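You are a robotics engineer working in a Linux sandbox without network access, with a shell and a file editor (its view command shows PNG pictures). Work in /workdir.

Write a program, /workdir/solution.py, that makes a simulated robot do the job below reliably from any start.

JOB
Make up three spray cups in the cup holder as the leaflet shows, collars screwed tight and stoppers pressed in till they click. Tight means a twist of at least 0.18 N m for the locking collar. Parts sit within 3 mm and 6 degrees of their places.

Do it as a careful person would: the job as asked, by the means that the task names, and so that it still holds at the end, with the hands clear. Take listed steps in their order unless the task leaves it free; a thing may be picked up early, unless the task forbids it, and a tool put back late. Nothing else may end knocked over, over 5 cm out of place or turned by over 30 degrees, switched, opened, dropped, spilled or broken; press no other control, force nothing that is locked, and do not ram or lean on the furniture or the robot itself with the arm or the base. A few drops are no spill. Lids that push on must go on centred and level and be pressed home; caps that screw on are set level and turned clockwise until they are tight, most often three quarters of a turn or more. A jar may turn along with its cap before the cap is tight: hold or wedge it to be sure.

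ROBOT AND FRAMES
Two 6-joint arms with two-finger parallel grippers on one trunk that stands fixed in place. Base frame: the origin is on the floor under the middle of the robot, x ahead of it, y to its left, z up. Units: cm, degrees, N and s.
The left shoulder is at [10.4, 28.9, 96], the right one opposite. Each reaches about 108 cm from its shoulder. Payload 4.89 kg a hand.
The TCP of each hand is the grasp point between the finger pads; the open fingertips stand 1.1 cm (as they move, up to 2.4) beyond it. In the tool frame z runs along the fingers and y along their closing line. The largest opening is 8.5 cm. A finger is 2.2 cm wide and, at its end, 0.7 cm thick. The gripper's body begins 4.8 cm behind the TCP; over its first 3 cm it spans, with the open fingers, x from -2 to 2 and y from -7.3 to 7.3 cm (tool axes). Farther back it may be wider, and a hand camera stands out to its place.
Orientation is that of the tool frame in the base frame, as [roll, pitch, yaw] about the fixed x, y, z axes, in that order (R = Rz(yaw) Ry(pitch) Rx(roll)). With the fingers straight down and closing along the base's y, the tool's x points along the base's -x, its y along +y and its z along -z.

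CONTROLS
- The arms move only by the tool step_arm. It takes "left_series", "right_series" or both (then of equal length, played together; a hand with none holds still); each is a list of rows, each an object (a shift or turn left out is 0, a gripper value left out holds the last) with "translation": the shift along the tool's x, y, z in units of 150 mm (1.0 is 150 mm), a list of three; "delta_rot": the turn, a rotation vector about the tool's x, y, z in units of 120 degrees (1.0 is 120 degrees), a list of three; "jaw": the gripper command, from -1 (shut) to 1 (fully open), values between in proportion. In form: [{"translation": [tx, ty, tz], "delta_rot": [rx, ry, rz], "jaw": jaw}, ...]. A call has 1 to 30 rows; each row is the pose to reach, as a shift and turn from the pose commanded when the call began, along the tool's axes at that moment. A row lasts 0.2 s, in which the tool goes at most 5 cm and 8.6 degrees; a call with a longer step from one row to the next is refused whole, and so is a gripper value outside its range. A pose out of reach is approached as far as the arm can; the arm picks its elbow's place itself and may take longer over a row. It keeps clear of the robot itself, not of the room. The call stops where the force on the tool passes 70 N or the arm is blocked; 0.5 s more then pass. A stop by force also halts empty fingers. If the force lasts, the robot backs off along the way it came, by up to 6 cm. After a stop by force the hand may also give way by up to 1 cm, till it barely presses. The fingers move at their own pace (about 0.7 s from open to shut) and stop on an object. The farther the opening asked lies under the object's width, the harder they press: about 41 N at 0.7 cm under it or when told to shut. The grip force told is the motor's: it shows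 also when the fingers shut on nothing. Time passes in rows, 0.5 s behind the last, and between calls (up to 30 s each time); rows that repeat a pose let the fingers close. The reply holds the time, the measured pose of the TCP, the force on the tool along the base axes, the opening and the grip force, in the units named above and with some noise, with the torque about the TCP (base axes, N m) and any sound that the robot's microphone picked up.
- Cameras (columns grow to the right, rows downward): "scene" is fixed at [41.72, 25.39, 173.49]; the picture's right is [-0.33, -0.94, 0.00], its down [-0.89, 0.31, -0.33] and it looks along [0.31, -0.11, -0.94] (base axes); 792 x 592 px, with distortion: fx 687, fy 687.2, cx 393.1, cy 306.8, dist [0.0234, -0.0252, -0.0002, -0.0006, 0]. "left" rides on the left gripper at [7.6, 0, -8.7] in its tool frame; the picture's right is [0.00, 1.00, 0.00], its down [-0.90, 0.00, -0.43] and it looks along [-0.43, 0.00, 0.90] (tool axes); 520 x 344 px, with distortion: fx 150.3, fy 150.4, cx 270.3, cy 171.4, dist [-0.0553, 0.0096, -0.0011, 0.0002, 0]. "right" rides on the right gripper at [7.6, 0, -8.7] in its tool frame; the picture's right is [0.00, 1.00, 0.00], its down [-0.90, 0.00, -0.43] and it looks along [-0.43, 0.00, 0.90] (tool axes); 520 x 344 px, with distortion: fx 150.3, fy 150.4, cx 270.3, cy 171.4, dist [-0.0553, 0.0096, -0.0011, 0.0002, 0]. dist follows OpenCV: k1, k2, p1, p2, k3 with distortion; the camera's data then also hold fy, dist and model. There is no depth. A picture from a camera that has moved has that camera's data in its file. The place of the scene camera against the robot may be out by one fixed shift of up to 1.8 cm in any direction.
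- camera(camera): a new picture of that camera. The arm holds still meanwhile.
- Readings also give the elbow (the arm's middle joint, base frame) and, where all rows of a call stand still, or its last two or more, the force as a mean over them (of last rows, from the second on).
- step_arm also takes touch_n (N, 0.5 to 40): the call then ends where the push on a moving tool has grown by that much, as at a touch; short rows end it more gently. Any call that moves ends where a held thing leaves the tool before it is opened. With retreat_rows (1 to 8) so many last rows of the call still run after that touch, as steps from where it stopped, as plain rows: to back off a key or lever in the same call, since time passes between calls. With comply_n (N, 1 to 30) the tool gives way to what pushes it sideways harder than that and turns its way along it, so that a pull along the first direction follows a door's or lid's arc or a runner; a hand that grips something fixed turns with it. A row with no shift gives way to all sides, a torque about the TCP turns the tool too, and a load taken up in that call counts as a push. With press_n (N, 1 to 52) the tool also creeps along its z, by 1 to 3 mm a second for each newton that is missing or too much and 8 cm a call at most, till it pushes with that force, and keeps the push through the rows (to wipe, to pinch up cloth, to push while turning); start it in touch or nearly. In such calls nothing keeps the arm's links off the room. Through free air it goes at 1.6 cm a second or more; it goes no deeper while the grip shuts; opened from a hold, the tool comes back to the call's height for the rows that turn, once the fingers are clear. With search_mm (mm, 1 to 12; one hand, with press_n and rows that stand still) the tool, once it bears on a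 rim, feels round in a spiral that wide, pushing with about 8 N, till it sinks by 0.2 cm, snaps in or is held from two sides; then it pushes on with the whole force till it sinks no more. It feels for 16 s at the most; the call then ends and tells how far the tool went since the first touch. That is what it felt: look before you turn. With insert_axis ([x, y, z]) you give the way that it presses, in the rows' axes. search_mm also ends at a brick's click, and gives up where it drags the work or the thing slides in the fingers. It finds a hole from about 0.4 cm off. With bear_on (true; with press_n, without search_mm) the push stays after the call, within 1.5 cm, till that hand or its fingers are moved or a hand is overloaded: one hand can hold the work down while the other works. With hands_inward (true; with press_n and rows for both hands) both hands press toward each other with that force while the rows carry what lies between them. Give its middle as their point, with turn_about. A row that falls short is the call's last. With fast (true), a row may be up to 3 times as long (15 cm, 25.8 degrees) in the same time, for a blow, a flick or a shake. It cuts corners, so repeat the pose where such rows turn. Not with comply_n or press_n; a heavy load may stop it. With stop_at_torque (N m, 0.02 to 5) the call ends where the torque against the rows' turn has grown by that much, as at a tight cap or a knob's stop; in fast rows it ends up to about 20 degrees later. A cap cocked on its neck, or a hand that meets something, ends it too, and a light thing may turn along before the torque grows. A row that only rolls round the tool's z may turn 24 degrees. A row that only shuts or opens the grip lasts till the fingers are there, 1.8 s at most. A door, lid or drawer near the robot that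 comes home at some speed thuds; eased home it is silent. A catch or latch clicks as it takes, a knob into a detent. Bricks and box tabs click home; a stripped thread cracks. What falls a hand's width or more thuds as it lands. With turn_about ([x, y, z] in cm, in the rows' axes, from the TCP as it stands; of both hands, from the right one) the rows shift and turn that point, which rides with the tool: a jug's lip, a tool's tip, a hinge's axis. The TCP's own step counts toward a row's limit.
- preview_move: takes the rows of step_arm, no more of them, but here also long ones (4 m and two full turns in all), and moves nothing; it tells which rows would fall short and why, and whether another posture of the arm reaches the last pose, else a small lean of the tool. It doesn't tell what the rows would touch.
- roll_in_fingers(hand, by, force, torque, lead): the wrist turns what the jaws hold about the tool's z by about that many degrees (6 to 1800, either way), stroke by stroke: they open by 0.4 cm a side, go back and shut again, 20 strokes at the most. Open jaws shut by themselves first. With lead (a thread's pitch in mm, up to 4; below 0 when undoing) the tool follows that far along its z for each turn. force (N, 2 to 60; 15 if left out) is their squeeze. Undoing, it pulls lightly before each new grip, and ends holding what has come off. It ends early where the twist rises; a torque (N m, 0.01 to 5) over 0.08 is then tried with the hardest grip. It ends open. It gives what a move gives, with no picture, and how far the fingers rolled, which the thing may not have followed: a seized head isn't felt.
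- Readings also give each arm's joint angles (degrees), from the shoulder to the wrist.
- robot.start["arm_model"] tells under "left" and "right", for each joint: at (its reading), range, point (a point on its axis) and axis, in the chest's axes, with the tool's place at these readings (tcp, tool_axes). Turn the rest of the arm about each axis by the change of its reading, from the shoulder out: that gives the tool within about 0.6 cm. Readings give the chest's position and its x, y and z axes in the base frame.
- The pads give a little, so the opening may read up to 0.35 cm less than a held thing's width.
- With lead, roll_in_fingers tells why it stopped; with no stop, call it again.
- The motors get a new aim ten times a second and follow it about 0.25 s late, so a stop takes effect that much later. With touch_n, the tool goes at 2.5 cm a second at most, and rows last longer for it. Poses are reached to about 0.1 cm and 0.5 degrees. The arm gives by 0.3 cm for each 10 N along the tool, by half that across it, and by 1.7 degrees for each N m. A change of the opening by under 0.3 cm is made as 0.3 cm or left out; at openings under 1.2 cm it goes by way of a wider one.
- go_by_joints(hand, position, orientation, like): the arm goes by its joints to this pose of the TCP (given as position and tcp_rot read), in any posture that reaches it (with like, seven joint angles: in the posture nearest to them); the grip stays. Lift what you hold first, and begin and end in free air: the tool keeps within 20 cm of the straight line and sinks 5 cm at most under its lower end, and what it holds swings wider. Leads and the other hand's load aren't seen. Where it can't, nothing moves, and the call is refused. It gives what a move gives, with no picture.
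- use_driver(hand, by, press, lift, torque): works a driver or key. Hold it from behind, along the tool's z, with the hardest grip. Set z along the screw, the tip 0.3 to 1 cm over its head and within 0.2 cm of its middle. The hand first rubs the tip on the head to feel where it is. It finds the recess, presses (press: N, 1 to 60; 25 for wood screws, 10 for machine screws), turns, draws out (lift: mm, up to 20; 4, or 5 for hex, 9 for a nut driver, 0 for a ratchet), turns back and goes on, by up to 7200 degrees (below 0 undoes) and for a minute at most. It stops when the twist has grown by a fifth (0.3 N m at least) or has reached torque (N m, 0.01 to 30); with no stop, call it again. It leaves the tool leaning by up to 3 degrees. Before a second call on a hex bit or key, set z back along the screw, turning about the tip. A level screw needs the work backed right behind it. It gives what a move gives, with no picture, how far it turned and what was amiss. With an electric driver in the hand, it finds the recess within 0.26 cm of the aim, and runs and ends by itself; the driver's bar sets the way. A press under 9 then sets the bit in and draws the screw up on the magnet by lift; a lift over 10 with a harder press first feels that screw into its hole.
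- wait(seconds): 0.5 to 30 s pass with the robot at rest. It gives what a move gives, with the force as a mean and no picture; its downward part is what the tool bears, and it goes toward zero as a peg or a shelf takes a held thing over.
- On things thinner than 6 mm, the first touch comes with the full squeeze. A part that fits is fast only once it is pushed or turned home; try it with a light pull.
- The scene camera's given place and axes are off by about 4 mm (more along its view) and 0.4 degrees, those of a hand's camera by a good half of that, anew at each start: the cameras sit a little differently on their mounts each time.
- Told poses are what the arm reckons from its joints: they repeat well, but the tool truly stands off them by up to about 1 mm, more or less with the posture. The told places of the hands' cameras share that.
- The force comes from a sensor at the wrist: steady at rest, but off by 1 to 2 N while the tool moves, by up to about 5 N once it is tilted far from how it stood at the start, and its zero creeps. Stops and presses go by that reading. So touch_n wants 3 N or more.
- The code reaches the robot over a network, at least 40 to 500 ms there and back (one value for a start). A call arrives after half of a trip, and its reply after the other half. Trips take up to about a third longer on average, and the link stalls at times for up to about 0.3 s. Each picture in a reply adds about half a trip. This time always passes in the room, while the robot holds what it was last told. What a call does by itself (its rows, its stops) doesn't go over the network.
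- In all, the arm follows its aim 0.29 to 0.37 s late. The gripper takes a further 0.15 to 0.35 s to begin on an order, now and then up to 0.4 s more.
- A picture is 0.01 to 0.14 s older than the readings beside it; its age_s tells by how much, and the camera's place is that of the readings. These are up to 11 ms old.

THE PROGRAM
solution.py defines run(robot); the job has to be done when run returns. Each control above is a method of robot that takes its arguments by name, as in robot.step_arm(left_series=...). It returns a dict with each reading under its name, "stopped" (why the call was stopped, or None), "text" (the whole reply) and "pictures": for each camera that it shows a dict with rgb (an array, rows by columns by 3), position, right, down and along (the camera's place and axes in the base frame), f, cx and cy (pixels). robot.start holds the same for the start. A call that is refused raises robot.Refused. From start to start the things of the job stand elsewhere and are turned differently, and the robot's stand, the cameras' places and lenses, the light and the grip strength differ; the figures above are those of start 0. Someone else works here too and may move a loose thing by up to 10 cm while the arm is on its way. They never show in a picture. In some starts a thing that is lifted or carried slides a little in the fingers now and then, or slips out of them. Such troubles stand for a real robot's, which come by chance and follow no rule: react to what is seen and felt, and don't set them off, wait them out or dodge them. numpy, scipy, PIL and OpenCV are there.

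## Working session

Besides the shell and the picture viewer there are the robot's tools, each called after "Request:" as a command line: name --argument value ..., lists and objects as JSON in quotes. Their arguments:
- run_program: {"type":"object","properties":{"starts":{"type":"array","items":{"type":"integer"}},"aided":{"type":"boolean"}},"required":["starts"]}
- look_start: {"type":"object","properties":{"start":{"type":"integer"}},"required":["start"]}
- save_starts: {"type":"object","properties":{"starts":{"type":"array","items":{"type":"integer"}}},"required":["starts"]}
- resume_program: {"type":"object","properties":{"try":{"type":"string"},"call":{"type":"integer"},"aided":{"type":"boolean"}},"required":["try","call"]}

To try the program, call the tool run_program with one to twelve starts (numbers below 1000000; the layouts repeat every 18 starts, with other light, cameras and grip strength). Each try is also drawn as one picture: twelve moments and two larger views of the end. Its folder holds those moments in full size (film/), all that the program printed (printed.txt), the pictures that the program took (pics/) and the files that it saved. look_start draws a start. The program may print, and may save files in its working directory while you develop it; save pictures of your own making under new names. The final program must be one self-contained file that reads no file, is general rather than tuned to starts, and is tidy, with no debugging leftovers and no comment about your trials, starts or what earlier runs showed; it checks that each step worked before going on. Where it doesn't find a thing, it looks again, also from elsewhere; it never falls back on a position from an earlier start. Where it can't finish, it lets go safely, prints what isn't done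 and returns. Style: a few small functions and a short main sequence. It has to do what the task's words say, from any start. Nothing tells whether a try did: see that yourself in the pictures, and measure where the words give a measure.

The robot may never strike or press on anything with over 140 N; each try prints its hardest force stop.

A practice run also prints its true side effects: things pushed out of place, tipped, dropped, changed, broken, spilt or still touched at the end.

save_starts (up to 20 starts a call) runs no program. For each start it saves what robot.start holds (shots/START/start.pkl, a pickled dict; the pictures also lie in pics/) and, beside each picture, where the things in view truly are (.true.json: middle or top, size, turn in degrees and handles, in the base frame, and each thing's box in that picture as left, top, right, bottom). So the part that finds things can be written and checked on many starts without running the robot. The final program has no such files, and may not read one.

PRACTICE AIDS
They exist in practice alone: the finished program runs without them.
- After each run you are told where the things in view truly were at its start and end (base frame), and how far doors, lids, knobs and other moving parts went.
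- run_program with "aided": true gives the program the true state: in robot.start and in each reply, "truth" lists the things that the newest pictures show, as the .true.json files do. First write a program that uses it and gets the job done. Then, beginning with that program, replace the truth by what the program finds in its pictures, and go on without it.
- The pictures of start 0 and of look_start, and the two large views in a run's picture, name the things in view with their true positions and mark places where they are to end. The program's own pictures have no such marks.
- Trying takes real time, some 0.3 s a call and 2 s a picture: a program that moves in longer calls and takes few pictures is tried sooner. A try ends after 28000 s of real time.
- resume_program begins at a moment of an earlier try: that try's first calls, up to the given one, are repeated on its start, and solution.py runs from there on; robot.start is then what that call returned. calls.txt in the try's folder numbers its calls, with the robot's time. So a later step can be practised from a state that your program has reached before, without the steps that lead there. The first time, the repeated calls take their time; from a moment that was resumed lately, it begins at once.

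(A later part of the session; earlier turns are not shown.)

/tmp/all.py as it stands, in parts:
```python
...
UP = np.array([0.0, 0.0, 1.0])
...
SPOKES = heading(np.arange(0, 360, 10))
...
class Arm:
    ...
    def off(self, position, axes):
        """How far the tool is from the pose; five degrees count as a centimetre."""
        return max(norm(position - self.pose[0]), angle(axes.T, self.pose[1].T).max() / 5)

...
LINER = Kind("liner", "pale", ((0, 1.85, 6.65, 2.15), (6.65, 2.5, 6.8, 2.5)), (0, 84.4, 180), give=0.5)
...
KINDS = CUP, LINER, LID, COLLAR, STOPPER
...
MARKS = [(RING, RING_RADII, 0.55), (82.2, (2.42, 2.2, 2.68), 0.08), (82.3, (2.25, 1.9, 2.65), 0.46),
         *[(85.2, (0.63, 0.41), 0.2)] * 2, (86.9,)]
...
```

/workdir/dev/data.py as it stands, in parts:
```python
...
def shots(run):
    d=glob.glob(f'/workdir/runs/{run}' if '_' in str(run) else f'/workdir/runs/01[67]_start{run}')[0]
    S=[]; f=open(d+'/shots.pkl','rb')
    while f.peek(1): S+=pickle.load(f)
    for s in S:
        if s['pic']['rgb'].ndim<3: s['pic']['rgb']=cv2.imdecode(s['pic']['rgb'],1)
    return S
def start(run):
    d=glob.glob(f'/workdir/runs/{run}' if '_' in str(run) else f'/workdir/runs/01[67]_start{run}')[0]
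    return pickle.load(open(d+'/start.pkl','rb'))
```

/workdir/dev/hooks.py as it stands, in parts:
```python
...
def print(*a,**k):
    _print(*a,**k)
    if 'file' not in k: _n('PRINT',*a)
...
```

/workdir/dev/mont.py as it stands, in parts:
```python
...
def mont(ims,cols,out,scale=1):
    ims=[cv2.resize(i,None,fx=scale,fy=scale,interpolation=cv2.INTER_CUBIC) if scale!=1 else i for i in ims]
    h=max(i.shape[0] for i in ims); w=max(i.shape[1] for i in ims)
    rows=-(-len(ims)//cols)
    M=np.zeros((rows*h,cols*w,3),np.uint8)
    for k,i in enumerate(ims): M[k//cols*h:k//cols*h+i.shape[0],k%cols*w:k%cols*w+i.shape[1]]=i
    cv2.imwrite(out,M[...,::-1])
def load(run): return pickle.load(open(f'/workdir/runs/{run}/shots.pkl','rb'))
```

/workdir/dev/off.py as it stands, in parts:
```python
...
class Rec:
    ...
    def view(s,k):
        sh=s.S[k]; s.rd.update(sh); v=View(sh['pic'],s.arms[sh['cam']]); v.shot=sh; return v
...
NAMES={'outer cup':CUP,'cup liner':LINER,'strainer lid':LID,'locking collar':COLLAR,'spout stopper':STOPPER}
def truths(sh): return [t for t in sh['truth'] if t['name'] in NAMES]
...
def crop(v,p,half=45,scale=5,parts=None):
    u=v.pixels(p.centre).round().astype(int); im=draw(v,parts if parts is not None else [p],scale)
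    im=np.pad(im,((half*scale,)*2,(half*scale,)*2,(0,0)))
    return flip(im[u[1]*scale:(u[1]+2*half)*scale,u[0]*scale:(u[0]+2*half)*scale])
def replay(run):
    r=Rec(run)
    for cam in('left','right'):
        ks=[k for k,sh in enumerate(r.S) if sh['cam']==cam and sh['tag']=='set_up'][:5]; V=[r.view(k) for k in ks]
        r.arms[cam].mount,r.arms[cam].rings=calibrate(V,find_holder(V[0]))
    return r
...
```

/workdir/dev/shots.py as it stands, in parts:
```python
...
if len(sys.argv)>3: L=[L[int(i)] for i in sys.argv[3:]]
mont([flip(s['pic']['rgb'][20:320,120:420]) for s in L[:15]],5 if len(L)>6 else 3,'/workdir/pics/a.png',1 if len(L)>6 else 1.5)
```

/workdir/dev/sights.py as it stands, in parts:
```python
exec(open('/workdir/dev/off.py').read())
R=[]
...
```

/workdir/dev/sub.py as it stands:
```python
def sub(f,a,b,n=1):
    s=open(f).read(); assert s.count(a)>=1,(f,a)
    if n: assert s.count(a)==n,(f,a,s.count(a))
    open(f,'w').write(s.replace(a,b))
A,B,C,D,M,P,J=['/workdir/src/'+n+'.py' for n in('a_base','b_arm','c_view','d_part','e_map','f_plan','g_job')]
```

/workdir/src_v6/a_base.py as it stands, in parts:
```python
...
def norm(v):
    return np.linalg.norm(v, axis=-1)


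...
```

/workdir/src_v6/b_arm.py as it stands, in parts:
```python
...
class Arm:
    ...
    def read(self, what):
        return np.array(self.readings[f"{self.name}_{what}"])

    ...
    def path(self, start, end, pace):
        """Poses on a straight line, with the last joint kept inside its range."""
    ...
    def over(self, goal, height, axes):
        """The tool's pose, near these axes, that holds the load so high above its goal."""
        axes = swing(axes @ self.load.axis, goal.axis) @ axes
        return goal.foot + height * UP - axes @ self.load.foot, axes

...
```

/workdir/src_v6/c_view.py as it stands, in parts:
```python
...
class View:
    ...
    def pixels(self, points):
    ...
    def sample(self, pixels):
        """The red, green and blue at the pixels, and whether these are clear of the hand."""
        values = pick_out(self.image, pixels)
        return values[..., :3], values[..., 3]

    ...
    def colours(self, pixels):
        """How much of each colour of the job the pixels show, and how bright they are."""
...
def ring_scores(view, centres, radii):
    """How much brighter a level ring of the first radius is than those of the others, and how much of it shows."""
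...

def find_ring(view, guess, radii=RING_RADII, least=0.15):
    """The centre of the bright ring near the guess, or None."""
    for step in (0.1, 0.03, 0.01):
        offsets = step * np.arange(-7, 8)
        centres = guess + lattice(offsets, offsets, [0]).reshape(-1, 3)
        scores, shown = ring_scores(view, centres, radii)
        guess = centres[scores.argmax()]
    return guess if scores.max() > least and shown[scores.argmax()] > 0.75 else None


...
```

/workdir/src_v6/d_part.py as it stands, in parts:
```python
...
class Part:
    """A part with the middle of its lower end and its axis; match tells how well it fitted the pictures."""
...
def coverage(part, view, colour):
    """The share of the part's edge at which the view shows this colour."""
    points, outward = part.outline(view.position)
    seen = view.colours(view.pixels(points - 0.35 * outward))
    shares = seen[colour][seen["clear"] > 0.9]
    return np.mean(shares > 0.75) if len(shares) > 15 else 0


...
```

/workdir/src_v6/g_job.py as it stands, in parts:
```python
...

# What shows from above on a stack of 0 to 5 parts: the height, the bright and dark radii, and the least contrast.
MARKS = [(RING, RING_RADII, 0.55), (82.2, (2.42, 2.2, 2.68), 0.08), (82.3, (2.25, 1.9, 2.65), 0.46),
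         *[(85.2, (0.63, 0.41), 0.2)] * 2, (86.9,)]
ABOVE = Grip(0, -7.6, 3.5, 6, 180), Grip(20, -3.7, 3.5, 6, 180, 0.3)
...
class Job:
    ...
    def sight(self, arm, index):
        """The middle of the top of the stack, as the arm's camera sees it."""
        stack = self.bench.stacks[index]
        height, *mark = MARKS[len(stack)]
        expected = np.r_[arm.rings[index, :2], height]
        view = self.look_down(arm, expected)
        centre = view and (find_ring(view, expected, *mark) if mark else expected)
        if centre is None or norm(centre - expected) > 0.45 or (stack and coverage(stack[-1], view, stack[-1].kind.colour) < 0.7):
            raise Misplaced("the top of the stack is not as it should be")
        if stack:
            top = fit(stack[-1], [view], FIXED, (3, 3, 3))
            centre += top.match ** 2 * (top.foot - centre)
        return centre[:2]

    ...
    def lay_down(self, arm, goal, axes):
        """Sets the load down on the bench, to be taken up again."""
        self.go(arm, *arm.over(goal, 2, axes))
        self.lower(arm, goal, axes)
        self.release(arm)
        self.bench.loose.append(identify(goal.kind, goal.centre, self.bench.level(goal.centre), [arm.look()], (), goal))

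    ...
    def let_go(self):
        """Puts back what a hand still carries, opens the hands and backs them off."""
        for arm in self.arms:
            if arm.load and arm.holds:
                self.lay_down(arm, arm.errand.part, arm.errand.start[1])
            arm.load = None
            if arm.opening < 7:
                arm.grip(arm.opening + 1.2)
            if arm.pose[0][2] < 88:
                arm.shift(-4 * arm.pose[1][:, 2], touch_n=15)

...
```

```bash
cd /workdir && cat dev/sights.py; cat dev/data.py; cat > /tmp/t.py <<'EOF'
exec(open('/workdir/dev/off.py').read())
r=replay('031_start1009'); ims=[]
for k,sh in enumerate(r.S):
    if sh['tag'] in('sight',) and 160<sh['n']<440:
        v=r.view(k); arm=r.arms[sh['cam']]
        i=norm((arm.rings-v.position)[:,:2]).argmin()
        e=np.r_[arm.rings[i,:2],82.3]; c=find_ring(v,e,MARKS[2][1],-1)
        p=Part(LINER,np.r_[arm.rings[i,:2],75.5],UP)
        print(sh['n'],sh['cam'],i,None if c is None else (c-e,ring_scores(v,c[None],MARKS[2][1])),coverage(p,v,'pale'))
        ims.append(crop(v,replace(p,foot=p.foot+3*UP),half=45,scale=3,parts=[]))
mont(ims[:20],5,'pics/a.png')
EOF
python /tmp/t.py
```

```text
exec(open('/workdir/dev/off.py').read())
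R=[]
for d in sorted(glob.glob('runs/02[0-9]_start*')):
    run=d.split('/')[1]; r=replay(run)
    if 'truth' not in r.S[0]: continue
    for k,sh in enumerate(r.S):
        if sh['tag']!='sight': continue
        v=r.view(k); arm=r.arms[sh['cam']]; i=norm(arm.rings[:,:2]-v.position[:2]).argmin(); ring=arm.rings[i]
        T={NAMES[t['name']]:t for t in truths(sh) if norm(np.subtract(t['centre'],ring)[:2])<.45 and t['tilt']<5}
        if not T: continue
        kind=max(T,key=KINDS.index); n=KINDS.index(kind)+1
        if kind is STOPPER: continue
        if kind is COLLAR and LID not in T: continue
        c=np.array(T[LID if n>2 else kind]['centre'])[:2]
        h,*mark=MARKS[n]; e=np.r_[ring[:2],h]
        if abs(v.position[2]-h-14)>3: continue
        a=find_ring(v,e,*mark)
        if a is None: continue
        p=fit(Part(kind,np.r_[ring[:2],SEAT[kind]-(.3 if kind is COLLAR else 0)],UP),[v],(1,1,.01,.1,.1,.1),(3,3,3))
        R.append((run,sh['cam'],i,n,ring[:2]-c,a[:2]-c,p.foot[:2]-c,p.match,v.position[:2]-ring[:2],v.position[2]-h))
pickle.dump(R,open('/tmp/sights.pkl','wb'))
for cam in ('left','right'):
  for n in (1,2,3,4):
    X=[x for x in R if x[3]==n and x[1]==cam]
    if X: print(cam,n,len(X),*[f"{nm} {np.mean([x[j] for x in X],0)} sd {np.std([x[j] for x in X],0)} |" for nm,j in(('ring',4),('mark',5),('fit',6))],np.mean([x[7] for x in X]).round(2))
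import pickle,glob,cv2,numpy as np
def shots(run):
    d=glob.glob(f'/workdir/runs/{run}' if '_' in str(run) else f'/workdir/runs/01[67]_start{run}')[0]
    S=[]; f=open(d+'/shots.pkl','rb')
    while f.peek(1): S+=pickle.load(f)
    for s in S:
        if s['pic']['rgb'].ndim<3: s['pic']['rgb']=cv2.imdecode(s['pic']['rgb'],1)
    return S
def start(run):
    d=glob.glob(f'/workdir/runs/{run}' if '_' in str(run) else f'/workdir/runs/01[67]_start{run}')[0]
    return pickle.load(open(d+'/start.pkl','rb'))
163 left 0 (array([-0.04, -0.08,  0.  ]), (array([0.56], dtype=float32), array([1.], dtype=float32))) 1.0
165 left 1 (array([-0.06, -0.23,  0.  ]), (array([0.14], dtype=float32), array([1.], dtype=float32))) 1.0
183 left 1 (array([-0.02, -0.13,  0.  ]), (array([0.67], dtype=float32), array([1.], dtype=float32))) 1.0
185 left 2 (array([-0.08, -0.24,  0.  ]), (array([0.18], dtype=float32), array([1.], dtype=float32))) 1.0
208 left 2 (array([-0.02, -0.17,  0.  ]), (array([0.77], dtype=float32), array([1.], dtype=float32))) 1.0
212 right 2 (array([-0.07, -0.23,  0.  ]), (array([0.46], dtype=float32), array([1.], dtype=float32))) 1.0
216 left 0 (array([-0.02, -0.07,  0.  ]), (array([0.48], dtype=float32), array([1.], dtype=float32))) 1.0
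218 left 1 (array([-0.01, -0.12,  0.  ]), (array([0.72], dtype=float32), array([1.], dtype=float32))) 1.0
220 left 2 (array([-0.03, -0.21,  0.  ]), (array([0.77], dtype=float32), array([1.], dtype=float32))) 1.0
243 right 2 (array([-0.08, -0.23,  0.  ]), (array([0.4], dtype=float32), array([1.], dtype=float32))) 1.0
248 left 0 (array([-0.05, -0.09,  0.  ]), (array([0.58], dtype=float32), array([1.], dtype=float32))) 1.0
251 left 1 (array([-0.03, -0.15,  0.  ]), (array([0.72], dtype=float32), array([1.], dtype=float32))) 1.0
253 left 2 (array([-0.02, -0.17,  0.  ]), (array([0.72], dtype=float32), array([1.], dtype=float32))) 1.0
276 right 2 (array([-0.07, -0.23,  0.  ]), (array([0.46], dtype=float32), array([1.], dtype=float32))) 1.0
281 left 0 (array([-0.05, -0.09,  0.  ]), (array([0.55], dtype=float32), array([1.], dtype=float32))) 1.0
283 left 1 (array([-0.01, -0.13,  0.  ]), (array([0.71], dtype=float32), array([1.], dtype=float32))) 1.0
285 left 2 (array([-0.03, -0.18,  0.  ]), (array([0.76], dtype=float32), array([1.], dtype=float32))) 1.0
308 right 2 (array([-0.08, -0.21,  0.  ]), (array([0.48], dtype=float32), array([1.], dtype=float32))) 1.0
331 right 2 (array([-0.46, -0.06,  0.  ]), (array([0.06], dtype=float32), array([1.], dtype=float32))) 0.0
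333 right 1 (array([ 0.02, -0.15,  0.  ]), (array([0.46], dtype=float32), array([1.], dtype=float32))) 1.0
352 right 1 (array([-0.12,  0.07,  0.  ]), (array([0.1], dtype=float32), array([1.], dtype=float32))) 0.0
354 right 0 (array([ 0.01, -0.08,  0.  ]), (array([0.39], dtype=float32), array([1.], dtype=float32))) 1.0
359 left 0 (array([-0.06, -0.1 ,  0.  ]), (array([0.57], dtype=float32), array([1.], dtype=float32))) 1.0
382 right 0 (array([ 0.02, -0.09,  0.  ]), (array([0.41], dtype=float32), array([1.], dtype=float32))) 1.0
387 left 0 (array([-0.08, -0.08,  0.  ]), (array([0.56], dtype=float32), array([1.], dtype=float32))) 1.0
410 right 0 (array([ 0.03, -0.07,  0.  ]), (array([0.37], dtype=float32), array([1.], dtype=float32))) 1.0
415 left 0 (array([-0.06, -0.06,  0.  ]), (array([0.56], dtype=float32), array([1.], dtype=float32))) 1.0
438 right 0 (array([ 0.02, -0.11,  0.  ]), (array([0.37], dtype=float32), array([1.], dtype=float32))) 1.0
```

View /workdir/pics/a.png

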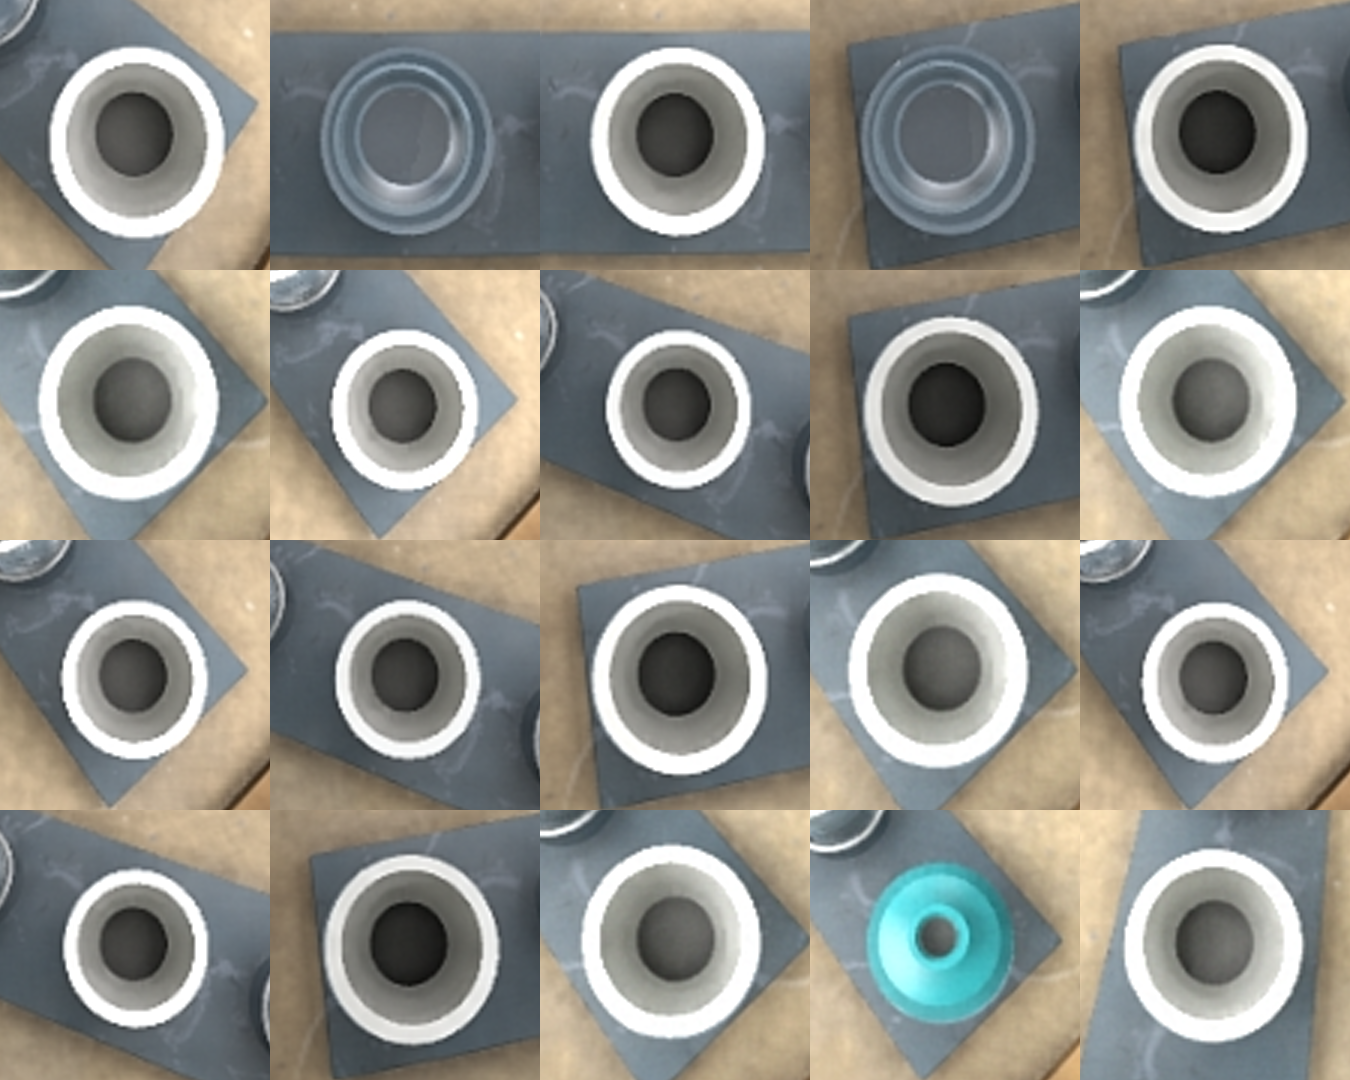

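```bash
cd /workdir && cat > dev/marks2.py <<'EOF'
exec(open('/workdir/dev/off.py').read())
R=[]
for d in sorted(glob.glob('runs/0[2-9][0-9]_start*')):
    if not os.path.exists(d+'/shots.pkl'): continue
    run=d.split('/')[1]
    try: r=replay(run)
    except Exception as e: continue
    if 'truth' not in r.S[0]: continue
    for k,sh in enumerate(r.S):
        if sh['tag']!='sight': continue
        v=r.view(k); arm=r.arms[sh['cam']]; i=norm(arm.rings[:,:2]-v.position[:2]).argmin(); ring=arm.rings[i]
        T={NAMES[t['name']]:t for t in truths(sh) if norm(np.subtract(t['centre'],ring)[:2])<.45 and t['tilt']<5}
        near=[t for t in truths(sh) if norm(np.subtract(t['centre'],ring)[:2])<4]
        n=KINDS.index(max(T,key=KINDS.index))+1 if T else 0
        if len(near)>len(T): n=-1-n
        row=dict(run=run,call=sh['n'],cam=sh['cam'],n=n,h=v.position[2])
        for m in range(4):
            h,radii,_=MARKS[m]; e=np.r_[ring[:2],h]; c=find_ring(v,e,radii,-1)
            if c is None: continue
            C=v.colours(v.pixels(c+radii[0]*SPOKES)); P=v.colours(v.pixels(c+3.4*SPOKES))
            rgb=v.sample(v.pixels(c+radii[0]*SPOKES))[0]
            row[m]=(float(ring_scores(v,c[None],radii)[0][0]),norm(c-e),np.median(C['bright']),np.median(C['bright'])-np.percentile(P['bright'],25),np.median(C['blue']),np.median(rgb[:,1]))
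        R.append(row)
pickle.dump(R,open('/tmp/marks2.pkl','wb'))
EOF
time python dev/marks2.py; cat > /tmp/t.py <<'EOF'
import pickle,numpy as np
np.set_printoptions(precision=2,suppress=True,linewidth=200)
R=pickle.load(open('/tmp/marks2.pkl','rb'))
for m in range(4):
  for n in sorted({r['n'] for r in R}):
    X=np.array([r[m] for r in R if r['n']==n and m in r])
    if len(X) and (abs(n-m)<2 or n<0): print('mark',m,'true',n,len(X),*[f"{nm} {np.percentile(X[:,j],[0,2,50,98,100])}" for j,nm in((0,'score'),(2,'bright'),(3,'rel'),(4,'blue'))])
EOF
python /tmp/t.py
```

```text
mark 0 true -4 2 score [0.14 0.14 0.18 0.21 0.22] bright [-0.24 -0.24 -0.16 -0.09 -0.09] rel [-0.2  -0.18  0.16  0.51  0.52] blue [-0.49 -0.48 -0.06  0.36  0.38]
mark 0 true -2 12 score [0.15 0.15 0.15 0.16 0.16] bright [0.04 0.05 0.12 0.17 0.18] rel [0.86 0.87 0.91 0.96 0.96] blue [0.24 0.24 0.25 0.26 0.26]
mark 0 true -1 3 score [0.71 0.71 0.72 0.75 0.75] bright [0.09 0.09 0.16 0.17 0.17] rel [0.6  0.6  0.6  0.65 0.66] blue [0.35 0.35 0.36 0.36 0.36]
mark 0 true 0 365 score [0.56 0.64 0.9  1.07 1.15] bright [-0.36 -0.3   0.15  0.4   0.49] rel [0.36 0.52 0.74 0.9  0.95] blue [0.27 0.3  0.34 0.39 0.39]
mark 0 true 1 514 score [0.09 0.1  0.17 0.34 0.43] bright [-0.62 -0.48 -0.13  0.21  0.35] rel [0.11 0.15 0.32 0.56 0.66] blue [0.42 0.43 0.49 0.54 0.56]
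mark 1 true -4 2 score [0.13 0.13 0.16 0.18 0.18] bright [-0.05 -0.05 -0.02  0.01  0.01] rel [0.53 0.53 0.6  0.67 0.67] blue [-0.74 -0.74 -0.73 -0.71 -0.71]
mark 1 true -2 12 score [0.19 0.19 0.2  0.23 0.23] bright [-0.11 -0.11 -0.02  0.03  0.03] rel [0.68 0.68 0.71 0.72 0.72] blue [0.41 0.41 0.42 0.43 0.43]
mark 1 true -1 3 score [0.14 0.14 0.16 0.16 0.17] bright [-0.35 -0.34 -0.25 -0.15 -0.15] rel [0.18 0.18 0.23 0.24 0.24] blue [0.43 0.43 0.44 0.44 0.44]
mark 1 true 0 365 score [0.1  0.1  0.14 0.17 0.2 ] bright [-0.75 -0.65 -0.34  0.06  0.34] rel [-0.15 -0.12  0.07  0.44  0.55] blue [0.06 0.11 0.42 0.48 0.5 ]
mark 1 true 1 514 score [0.15 0.18 0.27 0.54 0.56] bright [-0.54 -0.43 -0.13  0.22  0.38] rel [0.15 0.19 0.35 0.68 0.71] blue [0.42 0.44 0.47 0.52 0.54]
mark 1 true 2 442 score [0.24 0.26 0.42 0.56 0.59] bright [0.01 0.09 0.35 0.76 0.96] rel [0.53 0.6  0.96 1.2  1.24] blue [0.22 0.24 0.31 0.37 0.42]
mark 2 true -4 2 score [0.15 0.16 0.29 0.42 0.42] bright [-0.   -0.    0.01  0.02  0.02] rel [0.59 0.59 0.63 0.68 0.68] blue [-0.64 -0.64 -0.6  -0.56 -0.56]
mark 2 true -2 12 score [0.28 0.28 0.28 0.29 0.29] bright [-0.04 -0.03  0.06  0.12  0.12] rel [0.73 0.73 0.78 0.79 0.79] blue [0.41 0.41 0.42 0.44 0.44]
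mark 2 true -1 3 score [0.22 0.22 0.28 0.28 0.28] bright [-0.34 -0.33 -0.21 -0.14 -0.14] rel [0.13 0.14 0.27 0.28 0.28] blue [0.43 0.43 0.43 0.44 0.44]
mark 2 true 1 514 score [0.06 0.07 0.17 0.34 0.36] bright [-0.59 -0.49 -0.18  0.14  0.39] rel [0.11 0.16 0.3  0.58 0.65] blue [0.4  0.45 0.5  0.54 0.56]
mark 2 true 2 442 score [0.35 0.41 0.77 0.91 0.94] bright [0.08 0.12 0.4  0.81 1.05] rel [0.53 0.62 1.02 1.24 1.3 ] blue [0.2  0.23 0.3  0.37 0.42]
mark 2 true 3 428 score [0.03 0.03 0.08 0.18 0.22] bright [-0.94 -0.82 -0.51 -0.24 -0.1 ] rel [-0.09 -0.05  0.16  0.33  0.45] blue [0.67 0.73 0.89 1.14 1.23]
mark 3 true -4 2 score [0.71 0.71 0.76 0.8  0.81] bright [-0.62 -0.61 -0.53 -0.45 -0.45] rel [-0.03 -0.03  0.02  0.06  0.06] blue [1.16 1.16 1.17 1.17 1.17]
mark 3 true -2 12 score [0.09 0.1  0.1  0.1  0.1 ] bright [0.06 0.07 0.14 0.22 0.22] rel [0.77 0.78 0.84 0.89 0.9 ] blue [0.24 0.24 0.24 0.25 0.25]
mark 3 true -1 3 score [0.56 0.56 0.56 0.74 0.74] bright [-0.96 -0.95 -0.64 -0.42 -0.41] rel [-0.48 -0.47 -0.25 -0.11 -0.1 ] blue [0.41 0.41 0.42 0.44 0.44]
mark 3 true 2 442 score [0.1  0.18 0.35 0.49 0.57] bright [-1.72 -1.49 -0.98 -0.46 -0.14] rel [-0.98 -0.85 -0.46 -0.    0.23] blue [0.19 0.19 0.25 0.31 0.35]
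mark 3 true 3 428 score [0.23 0.27 0.73 1.3  1.51] bright [-0.89 -0.8  -0.52 -0.28 -0.07] rel [-0.3  -0.16  0.1   0.33  0.38] blue [0.81 0.89 1.12 1.26 1.31]
mark 3 true 4 358 score [0.23 0.28 0.83 1.35 1.63] bright [-0.86 -0.73 -0.47 -0.16  0.29] rel [-0.23 -0.13  0.13  0.35  0.44] blue [0.82 0.9  1.13 1.29 1.34]
real	1m42.783s
user	1m36.842s
sys	0m2.071s
```

```bash
cd /workdir && cat > /tmp/t.py <<'EOF'
import pickle,numpy as np
np.set_printoptions(precision=2,suppress=True,linewidth=200)
R=pickle.load(open('/tmp/marks2.pkl','rb'))
def X(m,n): return np.array([r[m] for r in R if r['n']==n and m in r])
pc=lambda a:np.percentile(a,[0,1,50,99,100])
print('offset mark1 on empty',pc(X(1,0)[:,1]),'on cup',pc(X(1,1)[:,1]))
print('offset mark2 on liner',pc(X(2,2)[:,1]),'mark0',pc(X(0,0)[:,1]),'mark3',pc(X(3,3)[:,1]),pc(X(3,4)[:,1]))
for w in 0,1,2,3,4:
    f=lambda x:x[:,0]-w*(x[:,4]-.4)
    print(w,'ring',pc(f(X(0,0))),'vs cup',pc(f(X(0,1))),'| liner',pc(f(X(2,2))),'vs cup',pc(f(X(2,1))),'stray',pc(f(X(2,-2))))
x=X(1,0); print(x[x[:,1]<.5])
EOF
python /tmp/t.py
```

```text
offset mark1 on empty [0.49 0.52 0.8  1.   1.02] on cup [0.01 0.01 0.08 0.19 0.22]
offset mark2 on liner [0.   0.01 0.1  0.24 0.27] mark0 [0.   0.   0.04 0.13 0.2 ] mark3 [0.01 0.03 0.15 0.38 0.41] [0.01 0.03 0.13 0.3  0.41]
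0 ring [0.56 0.62 0.9  1.12 1.15] vs cup [0.09 0.09 0.17 0.36 0.43] | liner [0.35 0.38 0.77 0.93 0.94] vs cup [0.06 0.07 0.17 0.35 0.36] stray [0.28 0.28 0.28 0.29 0.29]
1 ring [0.59 0.67 0.96 1.15 1.18] vs cup [-0.04 -0.01  0.08  0.31  0.35] | liner [0.47 0.53 0.87 1.01 1.05] vs cup [-0.06 -0.04  0.07  0.27  0.29] stray [0.23 0.23 0.26 0.28 0.28]
2 ring [0.61 0.71 1.03 1.18 1.22] vs cup [-0.18 -0.16 -0.    0.26  0.28] | liner [0.52 0.62 0.97 1.13 1.21] vs cup [-0.18 -0.15 -0.03  0.19  0.22] stray [0.19 0.19 0.24 0.26 0.26]
3 ring [0.64 0.75 1.09 1.24 1.27] vs cup [-0.34 -0.3  -0.1   0.19  0.25] | liner [0.57 0.66 1.07 1.27 1.41] vs cup [-0.31 -0.28 -0.12  0.12  0.15] stray [0.14 0.15 0.22 0.24 0.24]
4 ring [0.67 0.78 1.16 1.34 1.35] vs cup [-0.49 -0.44 -0.19  0.11  0.21] | liner [0.62 0.7  1.17 1.42 1.61] vs cup [-0.46 -0.43 -0.22  0.06  0.11] stray [0.1  0.11 0.2  0.23 0.23]
[[  0.1    0.49  -0.57   0.01   0.35  98.3 ]
 [  0.13   0.49  -0.59  -0.01   0.28 124.91]]
```

```bash
cd /workdir && for d in runs/02[2-9]_start* runs/03*_start*; do [ -f $d/log.txt ] || continue; u=$(grep -h 'UNSEEN' $d/log.txt | sed 's/.*UNSEEN//' | sort | uniq -c | sort -rn | head -3 | tr '\n' ';'); s=$(grep -h 'Stopped' $d/log.txt | sed 's/.*Stopped://' | cut -c1-50); n=$(grep -c -h 'no way' $d/log.txt); dr=$(grep -c 'DROP' $d/log.txt); sl=$(grep -c 'PRINT.*\(left the tool\|slipped\)' $d/log.txt); if [ -n "$u$s" ]; then echo "$d drops $dr slips $sl noway $n | $s | $u"; fi; done | cut -c1-250; grep -h 'DROP' runs/02*/log.txt | awk '{print $5}' | sort | uniq -c
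```

```text
runs/022_start121 drops 0 slips 1 noway 1 |  |       3  locking collar [ -1.38 -40.19  76.  ] 0;
runs/027_start266 drops 0 slips 0 noway 13 |  |      12  cup liner [ 0.12 20.04 78.6 ] 0;      5  cup liner [ 0.22 28.04 78.6 ] 0;      1  cup liner [ 0.22 19.94 78.6 ] 0;
runs/027_start272 drops 0 slips 0 noway 8 |  |       7  locking collar [ -1.62 -28.51  76.  ] 0;      7  cup liner [ 3.28 20.49 78.6 ] 0;      5  locking collar [ -1.62 -37.31  76.  ] 0;
runs/029_start310 drops 0 slips 1 noway 7 |  stopper 1 could not be put in place. Not done: st | 
runs/029_start314 drops 0 slips 2 noway 7 |  liner 3 could not be put in place. Not done: line |       7  cup liner [-0.37  4.57 80.8 ] 13;
runs/031_start1009 drops 0 slips 0 noway 0 |  lid 1 could not be put in place. Not done: lid 1, | 
      9 collar
     17 cup
      8 lid
     16 liner
      2 stopper
```

```bash
cd /workdir && cat dev/slips.py; python dev/slips.py '0[23]*' | tail -60
```

```text
import glob,re,sys,numpy as np
n=0
for f in sorted(glob.glob(f'runs/{sys.argv[1]}_start*/log.txt')):
    L=open(f).read().split('\n')
    if any('DROP' in l for l in L) or not any('PLAN' in l for l in L): continue
    n+=1
    for i,l in enumerate(L):
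        if l.startswith('#') or 'left the tool' not in l: continue
        plan=[x for x in L[:i] if 'PLAN' in x][-1]; nxt=([x for x in L[i:] if re.search('PLAN|STRAY|UNSEEN|ADOPT',x)] or [''])[0]
        m=re.search(r'PLAN (\w+) .*?\] (\d+) (\w+) lean (\S+) h (\S+)',plan); pos=re.search(r'\[(.*?)\]',l)[1]
        hold=[x for x in L[:i] if re.search(r' o \S+ \S+',x)][-1]; since=len([x for x in L[L.index(plan):i] if 'lowered' in x])
        print(f[5:-8],m[1],'lean',m[4],'at',pos,'rows',l.split()[4],'touch' if 'touch_n' in l else '',re.search(r'row \d+',l)[0],'grip',re.search(r' o (\S+ \S+)',hold)[1],'lowerings',since,'|',re.sub(r'# t\d+ c\d+ ','',nxt)[:48],'FAIL' if any('ot finished' in x or 'Stopped:' in x for x in L) else '')
print(n,'runs')
020_start52 cup lean 0 at 73.07, 24.1, 91.52 rows 9  row 5 grip 4.89 23.6 lowerings 0 | PLAN cup [68.04 24.39 78.86] 0 left lean 0 h 6 t FAIL
020_start60 cup lean 0 at 73.57, 31.0, 91.41 rows 2  row 2 grip 4.97 18.3 lowerings 0 | PLAN cup [73.64 31.06 78.91] 0 left lean 0 h 6 t FAIL
020_start60 cup lean 0 at 75.49, 19.52, 91.53 rows 9  row 4 grip 4.97 17.2 lowerings 0 | PLAN cup [68.68 26.79 77.51] 87 left lean 30 h 6 FAIL
020_start60 cup lean 30 at 78.19, 4.75, 86.67 rows 2  row 2 grip 4.88 17.9 lowerings 0 | PLAN cup [70.67 48.49 76.26] 87 left lean 105 h  FAIL
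020_start61 cup lean 0 at 72.37, 0.7, 91.58 rows 11  row 11 grip 4.92 25.2 lowerings 0 | PLAN cup [69.59 35.72 78.83] 0 left lean 0 h 6 t 
020_start65 liner lean 30 at 73.72, 8.54, 89.16 rows 30 touch row 16 grip 4.4 8.2 lowerings 0 |  FAIL
020_start66 lid lean 0 at 70.56, -40.1, 81.37 rows 3  row 3 grip 1.73 34.1 lowerings 0 | PLAN lid [ 70.36 -39.23  76.35] 22 right lean 0  
022_start115 liner lean 0 at 75.3, 26.37, 83.26 rows 4  row 4 grip 5.89 0.0 lowerings 0 | PLAN liner [74.15 18.35 78.59] 0 left lean 0 h 6 
022_start115 liner lean 0 at 74.14, 18.45, 83.33 rows 4  row 4 grip 5.92 0.0 lowerings 0 | PLAN liner [74.15 18.38 78.6 ] 1 left lean 0 h 6 
022_start115 liner lean 0 at 74.11, 18.45, 83.33 rows 4  row 4 grip 5.89 0.1 lowerings 0 | PLAN liner [75.3  26.41 78.65] 0 left lean 0 h 6 
022_start121 cup lean 105 at 56.62, 7.06, 87.04 rows 17  row 17 grip 4.72 22.7 lowerings 0 | UNSEEN locking collar [ -1.38 -40.19  76.  ] 0 
027_start119 liner lean 30 at 73.6, 8.44, 89.71 rows 30 touch row 11 grip 4.4 9.2 lowerings 0 | ADOPTED [2, 2, 1] [2, 2, 2] 
027_start234 lid lean 15 at 68.72, -28.67, 88.46 rows 2  row 2 grip 1.6 22.6 lowerings 0 | PLAN lid [ 66.04 -26.91  75.87] 0 right lean 15  
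028_start119 liner lean 0 at 65.37, 12.03, 91.53 rows 6  row 6 grip 4.44 10.4 lowerings 0 | PLAN liner [57.53 -1.63 76.05] 84 right lean 30  
029_start310 stopper lean 45 at 71.24, -10.52, 89.27 rows 3  row 3 grip 1.37 31.6 lowerings 11 | STRAY spout stopper [ 5.66  2.09 74.9 ] err [-0. FAIL
029_start314 liner lean 84 at 66.2, 18.37, 87.09 rows 15  row 15 grip 3.75 10.8 lowerings 0 | PLAN liner [74.45 19.45 76.88] 75 left lean 30 h FAIL
029_start314 liner lean 84 at 61.87, 11.96, 79.48 rows 2 touch row 2 grip 3.73 11.7 lowerings 0 | UNSEEN cup liner [-0.37  4.57 80.8 ] 13 FAIL
029_start324 stopper lean 99 at 71.85, 0.9, 79.35 rows 2 touch row 2 grip 2.57 36.5 lowerings 0 | PLAN stopper [64.74  8.3  74.98] 99 right lean 9 
031_start1002 cup lean 0 at 82.81, 3.97, 91.47 rows 2  row 2 grip 4.96 32.0 lowerings 0 | ADOPTED [1, 0, 0] [1, 1, 0] 
59 runs
```

```bash
cd /workdir && cat > /tmp/e.py <<'EOF'
exec(open('/workdir/dev/sub.py').read())
sub(C,'''def find_ring(view, guess, radii=RING_RADII, least=0.15):
    """The centre of the bright ring near the guess, or None."""
''','''def find_ring(view, guess, radii=RING_RADII, least=0.15, white=0):
    """The centre of the bright ring near the guess, or None; white tells how much it counts that the ring is not bluish."""
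''')
sub(C,'''    return guess if scores.max() > least and shown''','''    blue = np.median(view.colours(view.pixels(guess + radii[0] * SPOKES))["blue"])
    return guess if scores.max() + white * (0.4 - blue) > least and shown''')
sub(J,'''# What shows from above on a stack of 0 to 5 parts: the height, the bright and dark radii, and the least contrast.
MARKS = [(RING, RING_RADII, 0.55), (82.2, (2.42, 2.2, 2.68), 0.08), (82.3, (2.25, 1.9, 2.65), 0.46),
         *[(85.2, (0.63, 0.41), 0.2)] * 2, (86.9,)]''','''# The ring that shows from above on a stack of 0 to 5 parts: its height, then the arguments of find_ring.
MARKS = [(RING, RING_RADII, 0.43, 3), (82.2, (2.42, 2.2, 2.68), 0.08), (82.3, (2.25, 1.9, 2.65), 0.39, 3),
         *[(85.2, (0.63, 0.41), 0.13)] * 2, (86.9,)]''')
sub(J,'''        if centre is None or norm(centre - expected) > 0.45 or (stack and coverage(stack[-1], view, stack[-1].kind.colour) < 0.7):
''','''        if centre is None or norm(centre - expected) > 0.32 + 0.06 * len(stack) or any(
                coverage(top, view, top.kind.colour) < 0.7 for top in stack[-1:]):
''')
sub(J,'''        """Sets the load down on the bench, to be taken up again."""
        self.go(arm, *arm.over(goal, 2, axes))''','''        """Sets the load down on the bench, to be taken up again; it may have swung round in the fingers."""
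        self.go(arm, *arm.over(goal, 5.5, axes))''')
sub(J,'''                self.lay_down(arm, arm.errand.part, arm.errand.start[1])
''','''                with contextlib.suppress(Trouble):
                    self.lay_down(arm, arm.errand.part, arm.errand.start[1])
''')
EOF
python /tmp/e.py; grep '^#' runs/029_start310/log.txt | tail -42 | cut -c1-200
```

```text
# t1419 c700 lowered short 0.8 F [-1.3  1.1  1.4] BLOCKED
# t1421 c703 load err [-0.14 -0.15  0.  ] tilt 0/7
# t1423 c704 lowered short 0.85 F [-1.   1.3  0.9] BLOCKED
# t1425 c707 load err [-0.21 -0.17 -0.02] tilt 0/7
# t1428 c708 lowered short 0.83 F [-1.2  1.4  0.9] BLOCKED
# t1430 c711 load err [-0.16 -0.17  0.  ] tilt 0/7
# t1432 c712 lowered short 0.85 F [-1.4  1.5  1. ] BLOCKED
# t1434 c715 load err [-0.15 -0.17 -0.  ] tilt 0/7
# t1437 c716 lowered short 0.85 F [-1.3  1.2  1. ] BLOCKED
# t1439 c719 load err [-0.13 -0.15  0.03] tilt 0/7
# t1441 c720 lowered short 0.88 F [-1.4  1.2  1.1] BLOCKED
# t1444 c723 load err [-0.14 -0.17  0.05] tilt 0/7
# t1446 c724 lowered short 0.78 F [-1.1  1.4  1.2] BLOCKED
# t1449 c727 load err [-0.21 -0.13  0.09] tilt 0/7
# t1451 c728 lowered short 0.86 F [-1.5  1.5  1.1] BLOCKED
# t1454 c731 load err [-0.14 -0.19  0.05] tilt 0/7
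# t1456 c732 lowered short 0.82 F [-1.2  1.4  0.6] BLOCKED
# t1459 c735 load err [-0.24 -8.49  1.58] tilt 0/0
# t1462 c736 PRINT stopper 1: the part slipped out
# t1500 c763 FOUND cup:0 liner:0 lid:0 collar:0 stopper:1 sock 3 minmatch 0.49
# t1500 c763 STRAY spout stopper [ 5.66  2.09 74.9 ] err [-0.12 -0.12  0.07] tilt 99/99 0.49
# t1500 c763 PRINT stopper 1: no way to bring a stopper to the holder
# t1538 c786 FOUND cup:0 liner:0 lid:0 collar:0 stopper:1 sock 3 minmatch 0.47
# t1538 c786 STRAY spout stopper [ 5.66  2.09 74.9 ] err [-0.09 -0.1   0.07] tilt 99/99 0.47
# t1538 c786 PRINT stopper 1: no way to bring a stopper to the holder
# t1575 c810 FOUND cup:0 liner:0 lid:0 collar:0 stopper:1 sock 3 minmatch 0.45
# t1575 c810 STRAY spout stopper [ 5.66  2.09 74.9 ] err [-0.11 -0.11  0.09] tilt 99/99 0.45
# t1575 c810 PRINT stopper 1: no way to bring a stopper to the holder
# t1611 c833 FOUND cup:0 liner:0 lid:0 collar:0 stopper:1 sock 3 minmatch 0.47
# t1611 c833 STRAY spout stopper [ 5.66  2.09 74.9 ] err [-0.07 -0.08  0.1 ] tilt 99/99 0.47
# t1611 c833 PRINT stopper 1: no way to bring a stopper to the holder
# t1646 c856 FOUND cup:0 liner:0 lid:0 collar:0 stopper:1 sock 3 minmatch 0.49
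# t1646 c856 STRAY spout stopper [ 5.66  2.09 74.9 ] err [-0.06 -0.06  0.07] tilt 99/99 0.49
# t1646 c856 PRINT stopper 1: no way to bring a stopper to the holder
# t1682 c879 FOUND cup:0 liner:0 lid:0 collar:0 stopper:1 sock 3 minmatch 0.48
# t1682 c879 STRAY spout stopper [ 5.66  2.09 74.9 ] err [-0.09 -0.07  0.06] tilt 99/99 0.48
# t1682 c879 PRINT stopper 1: no way to bring a stopper to the holder
# t1715 c902 FOUND cup:0 liner:0 lid:0 collar:0 stopper:1 sock 3 minmatch 0.48
# t1715 c902 STRAY spout stopper [ 5.66  2.09 74.9 ] err [-0.07 -0.09  0.06] tilt 99/99 0.48
# t1715 c902 PRINT stopper 1: no way to bring a stopper to the holder
# t1715 c902 PRINT Stopped: stopper 1 could not be put in place. Not done: stopper 1
# END MB 233
```

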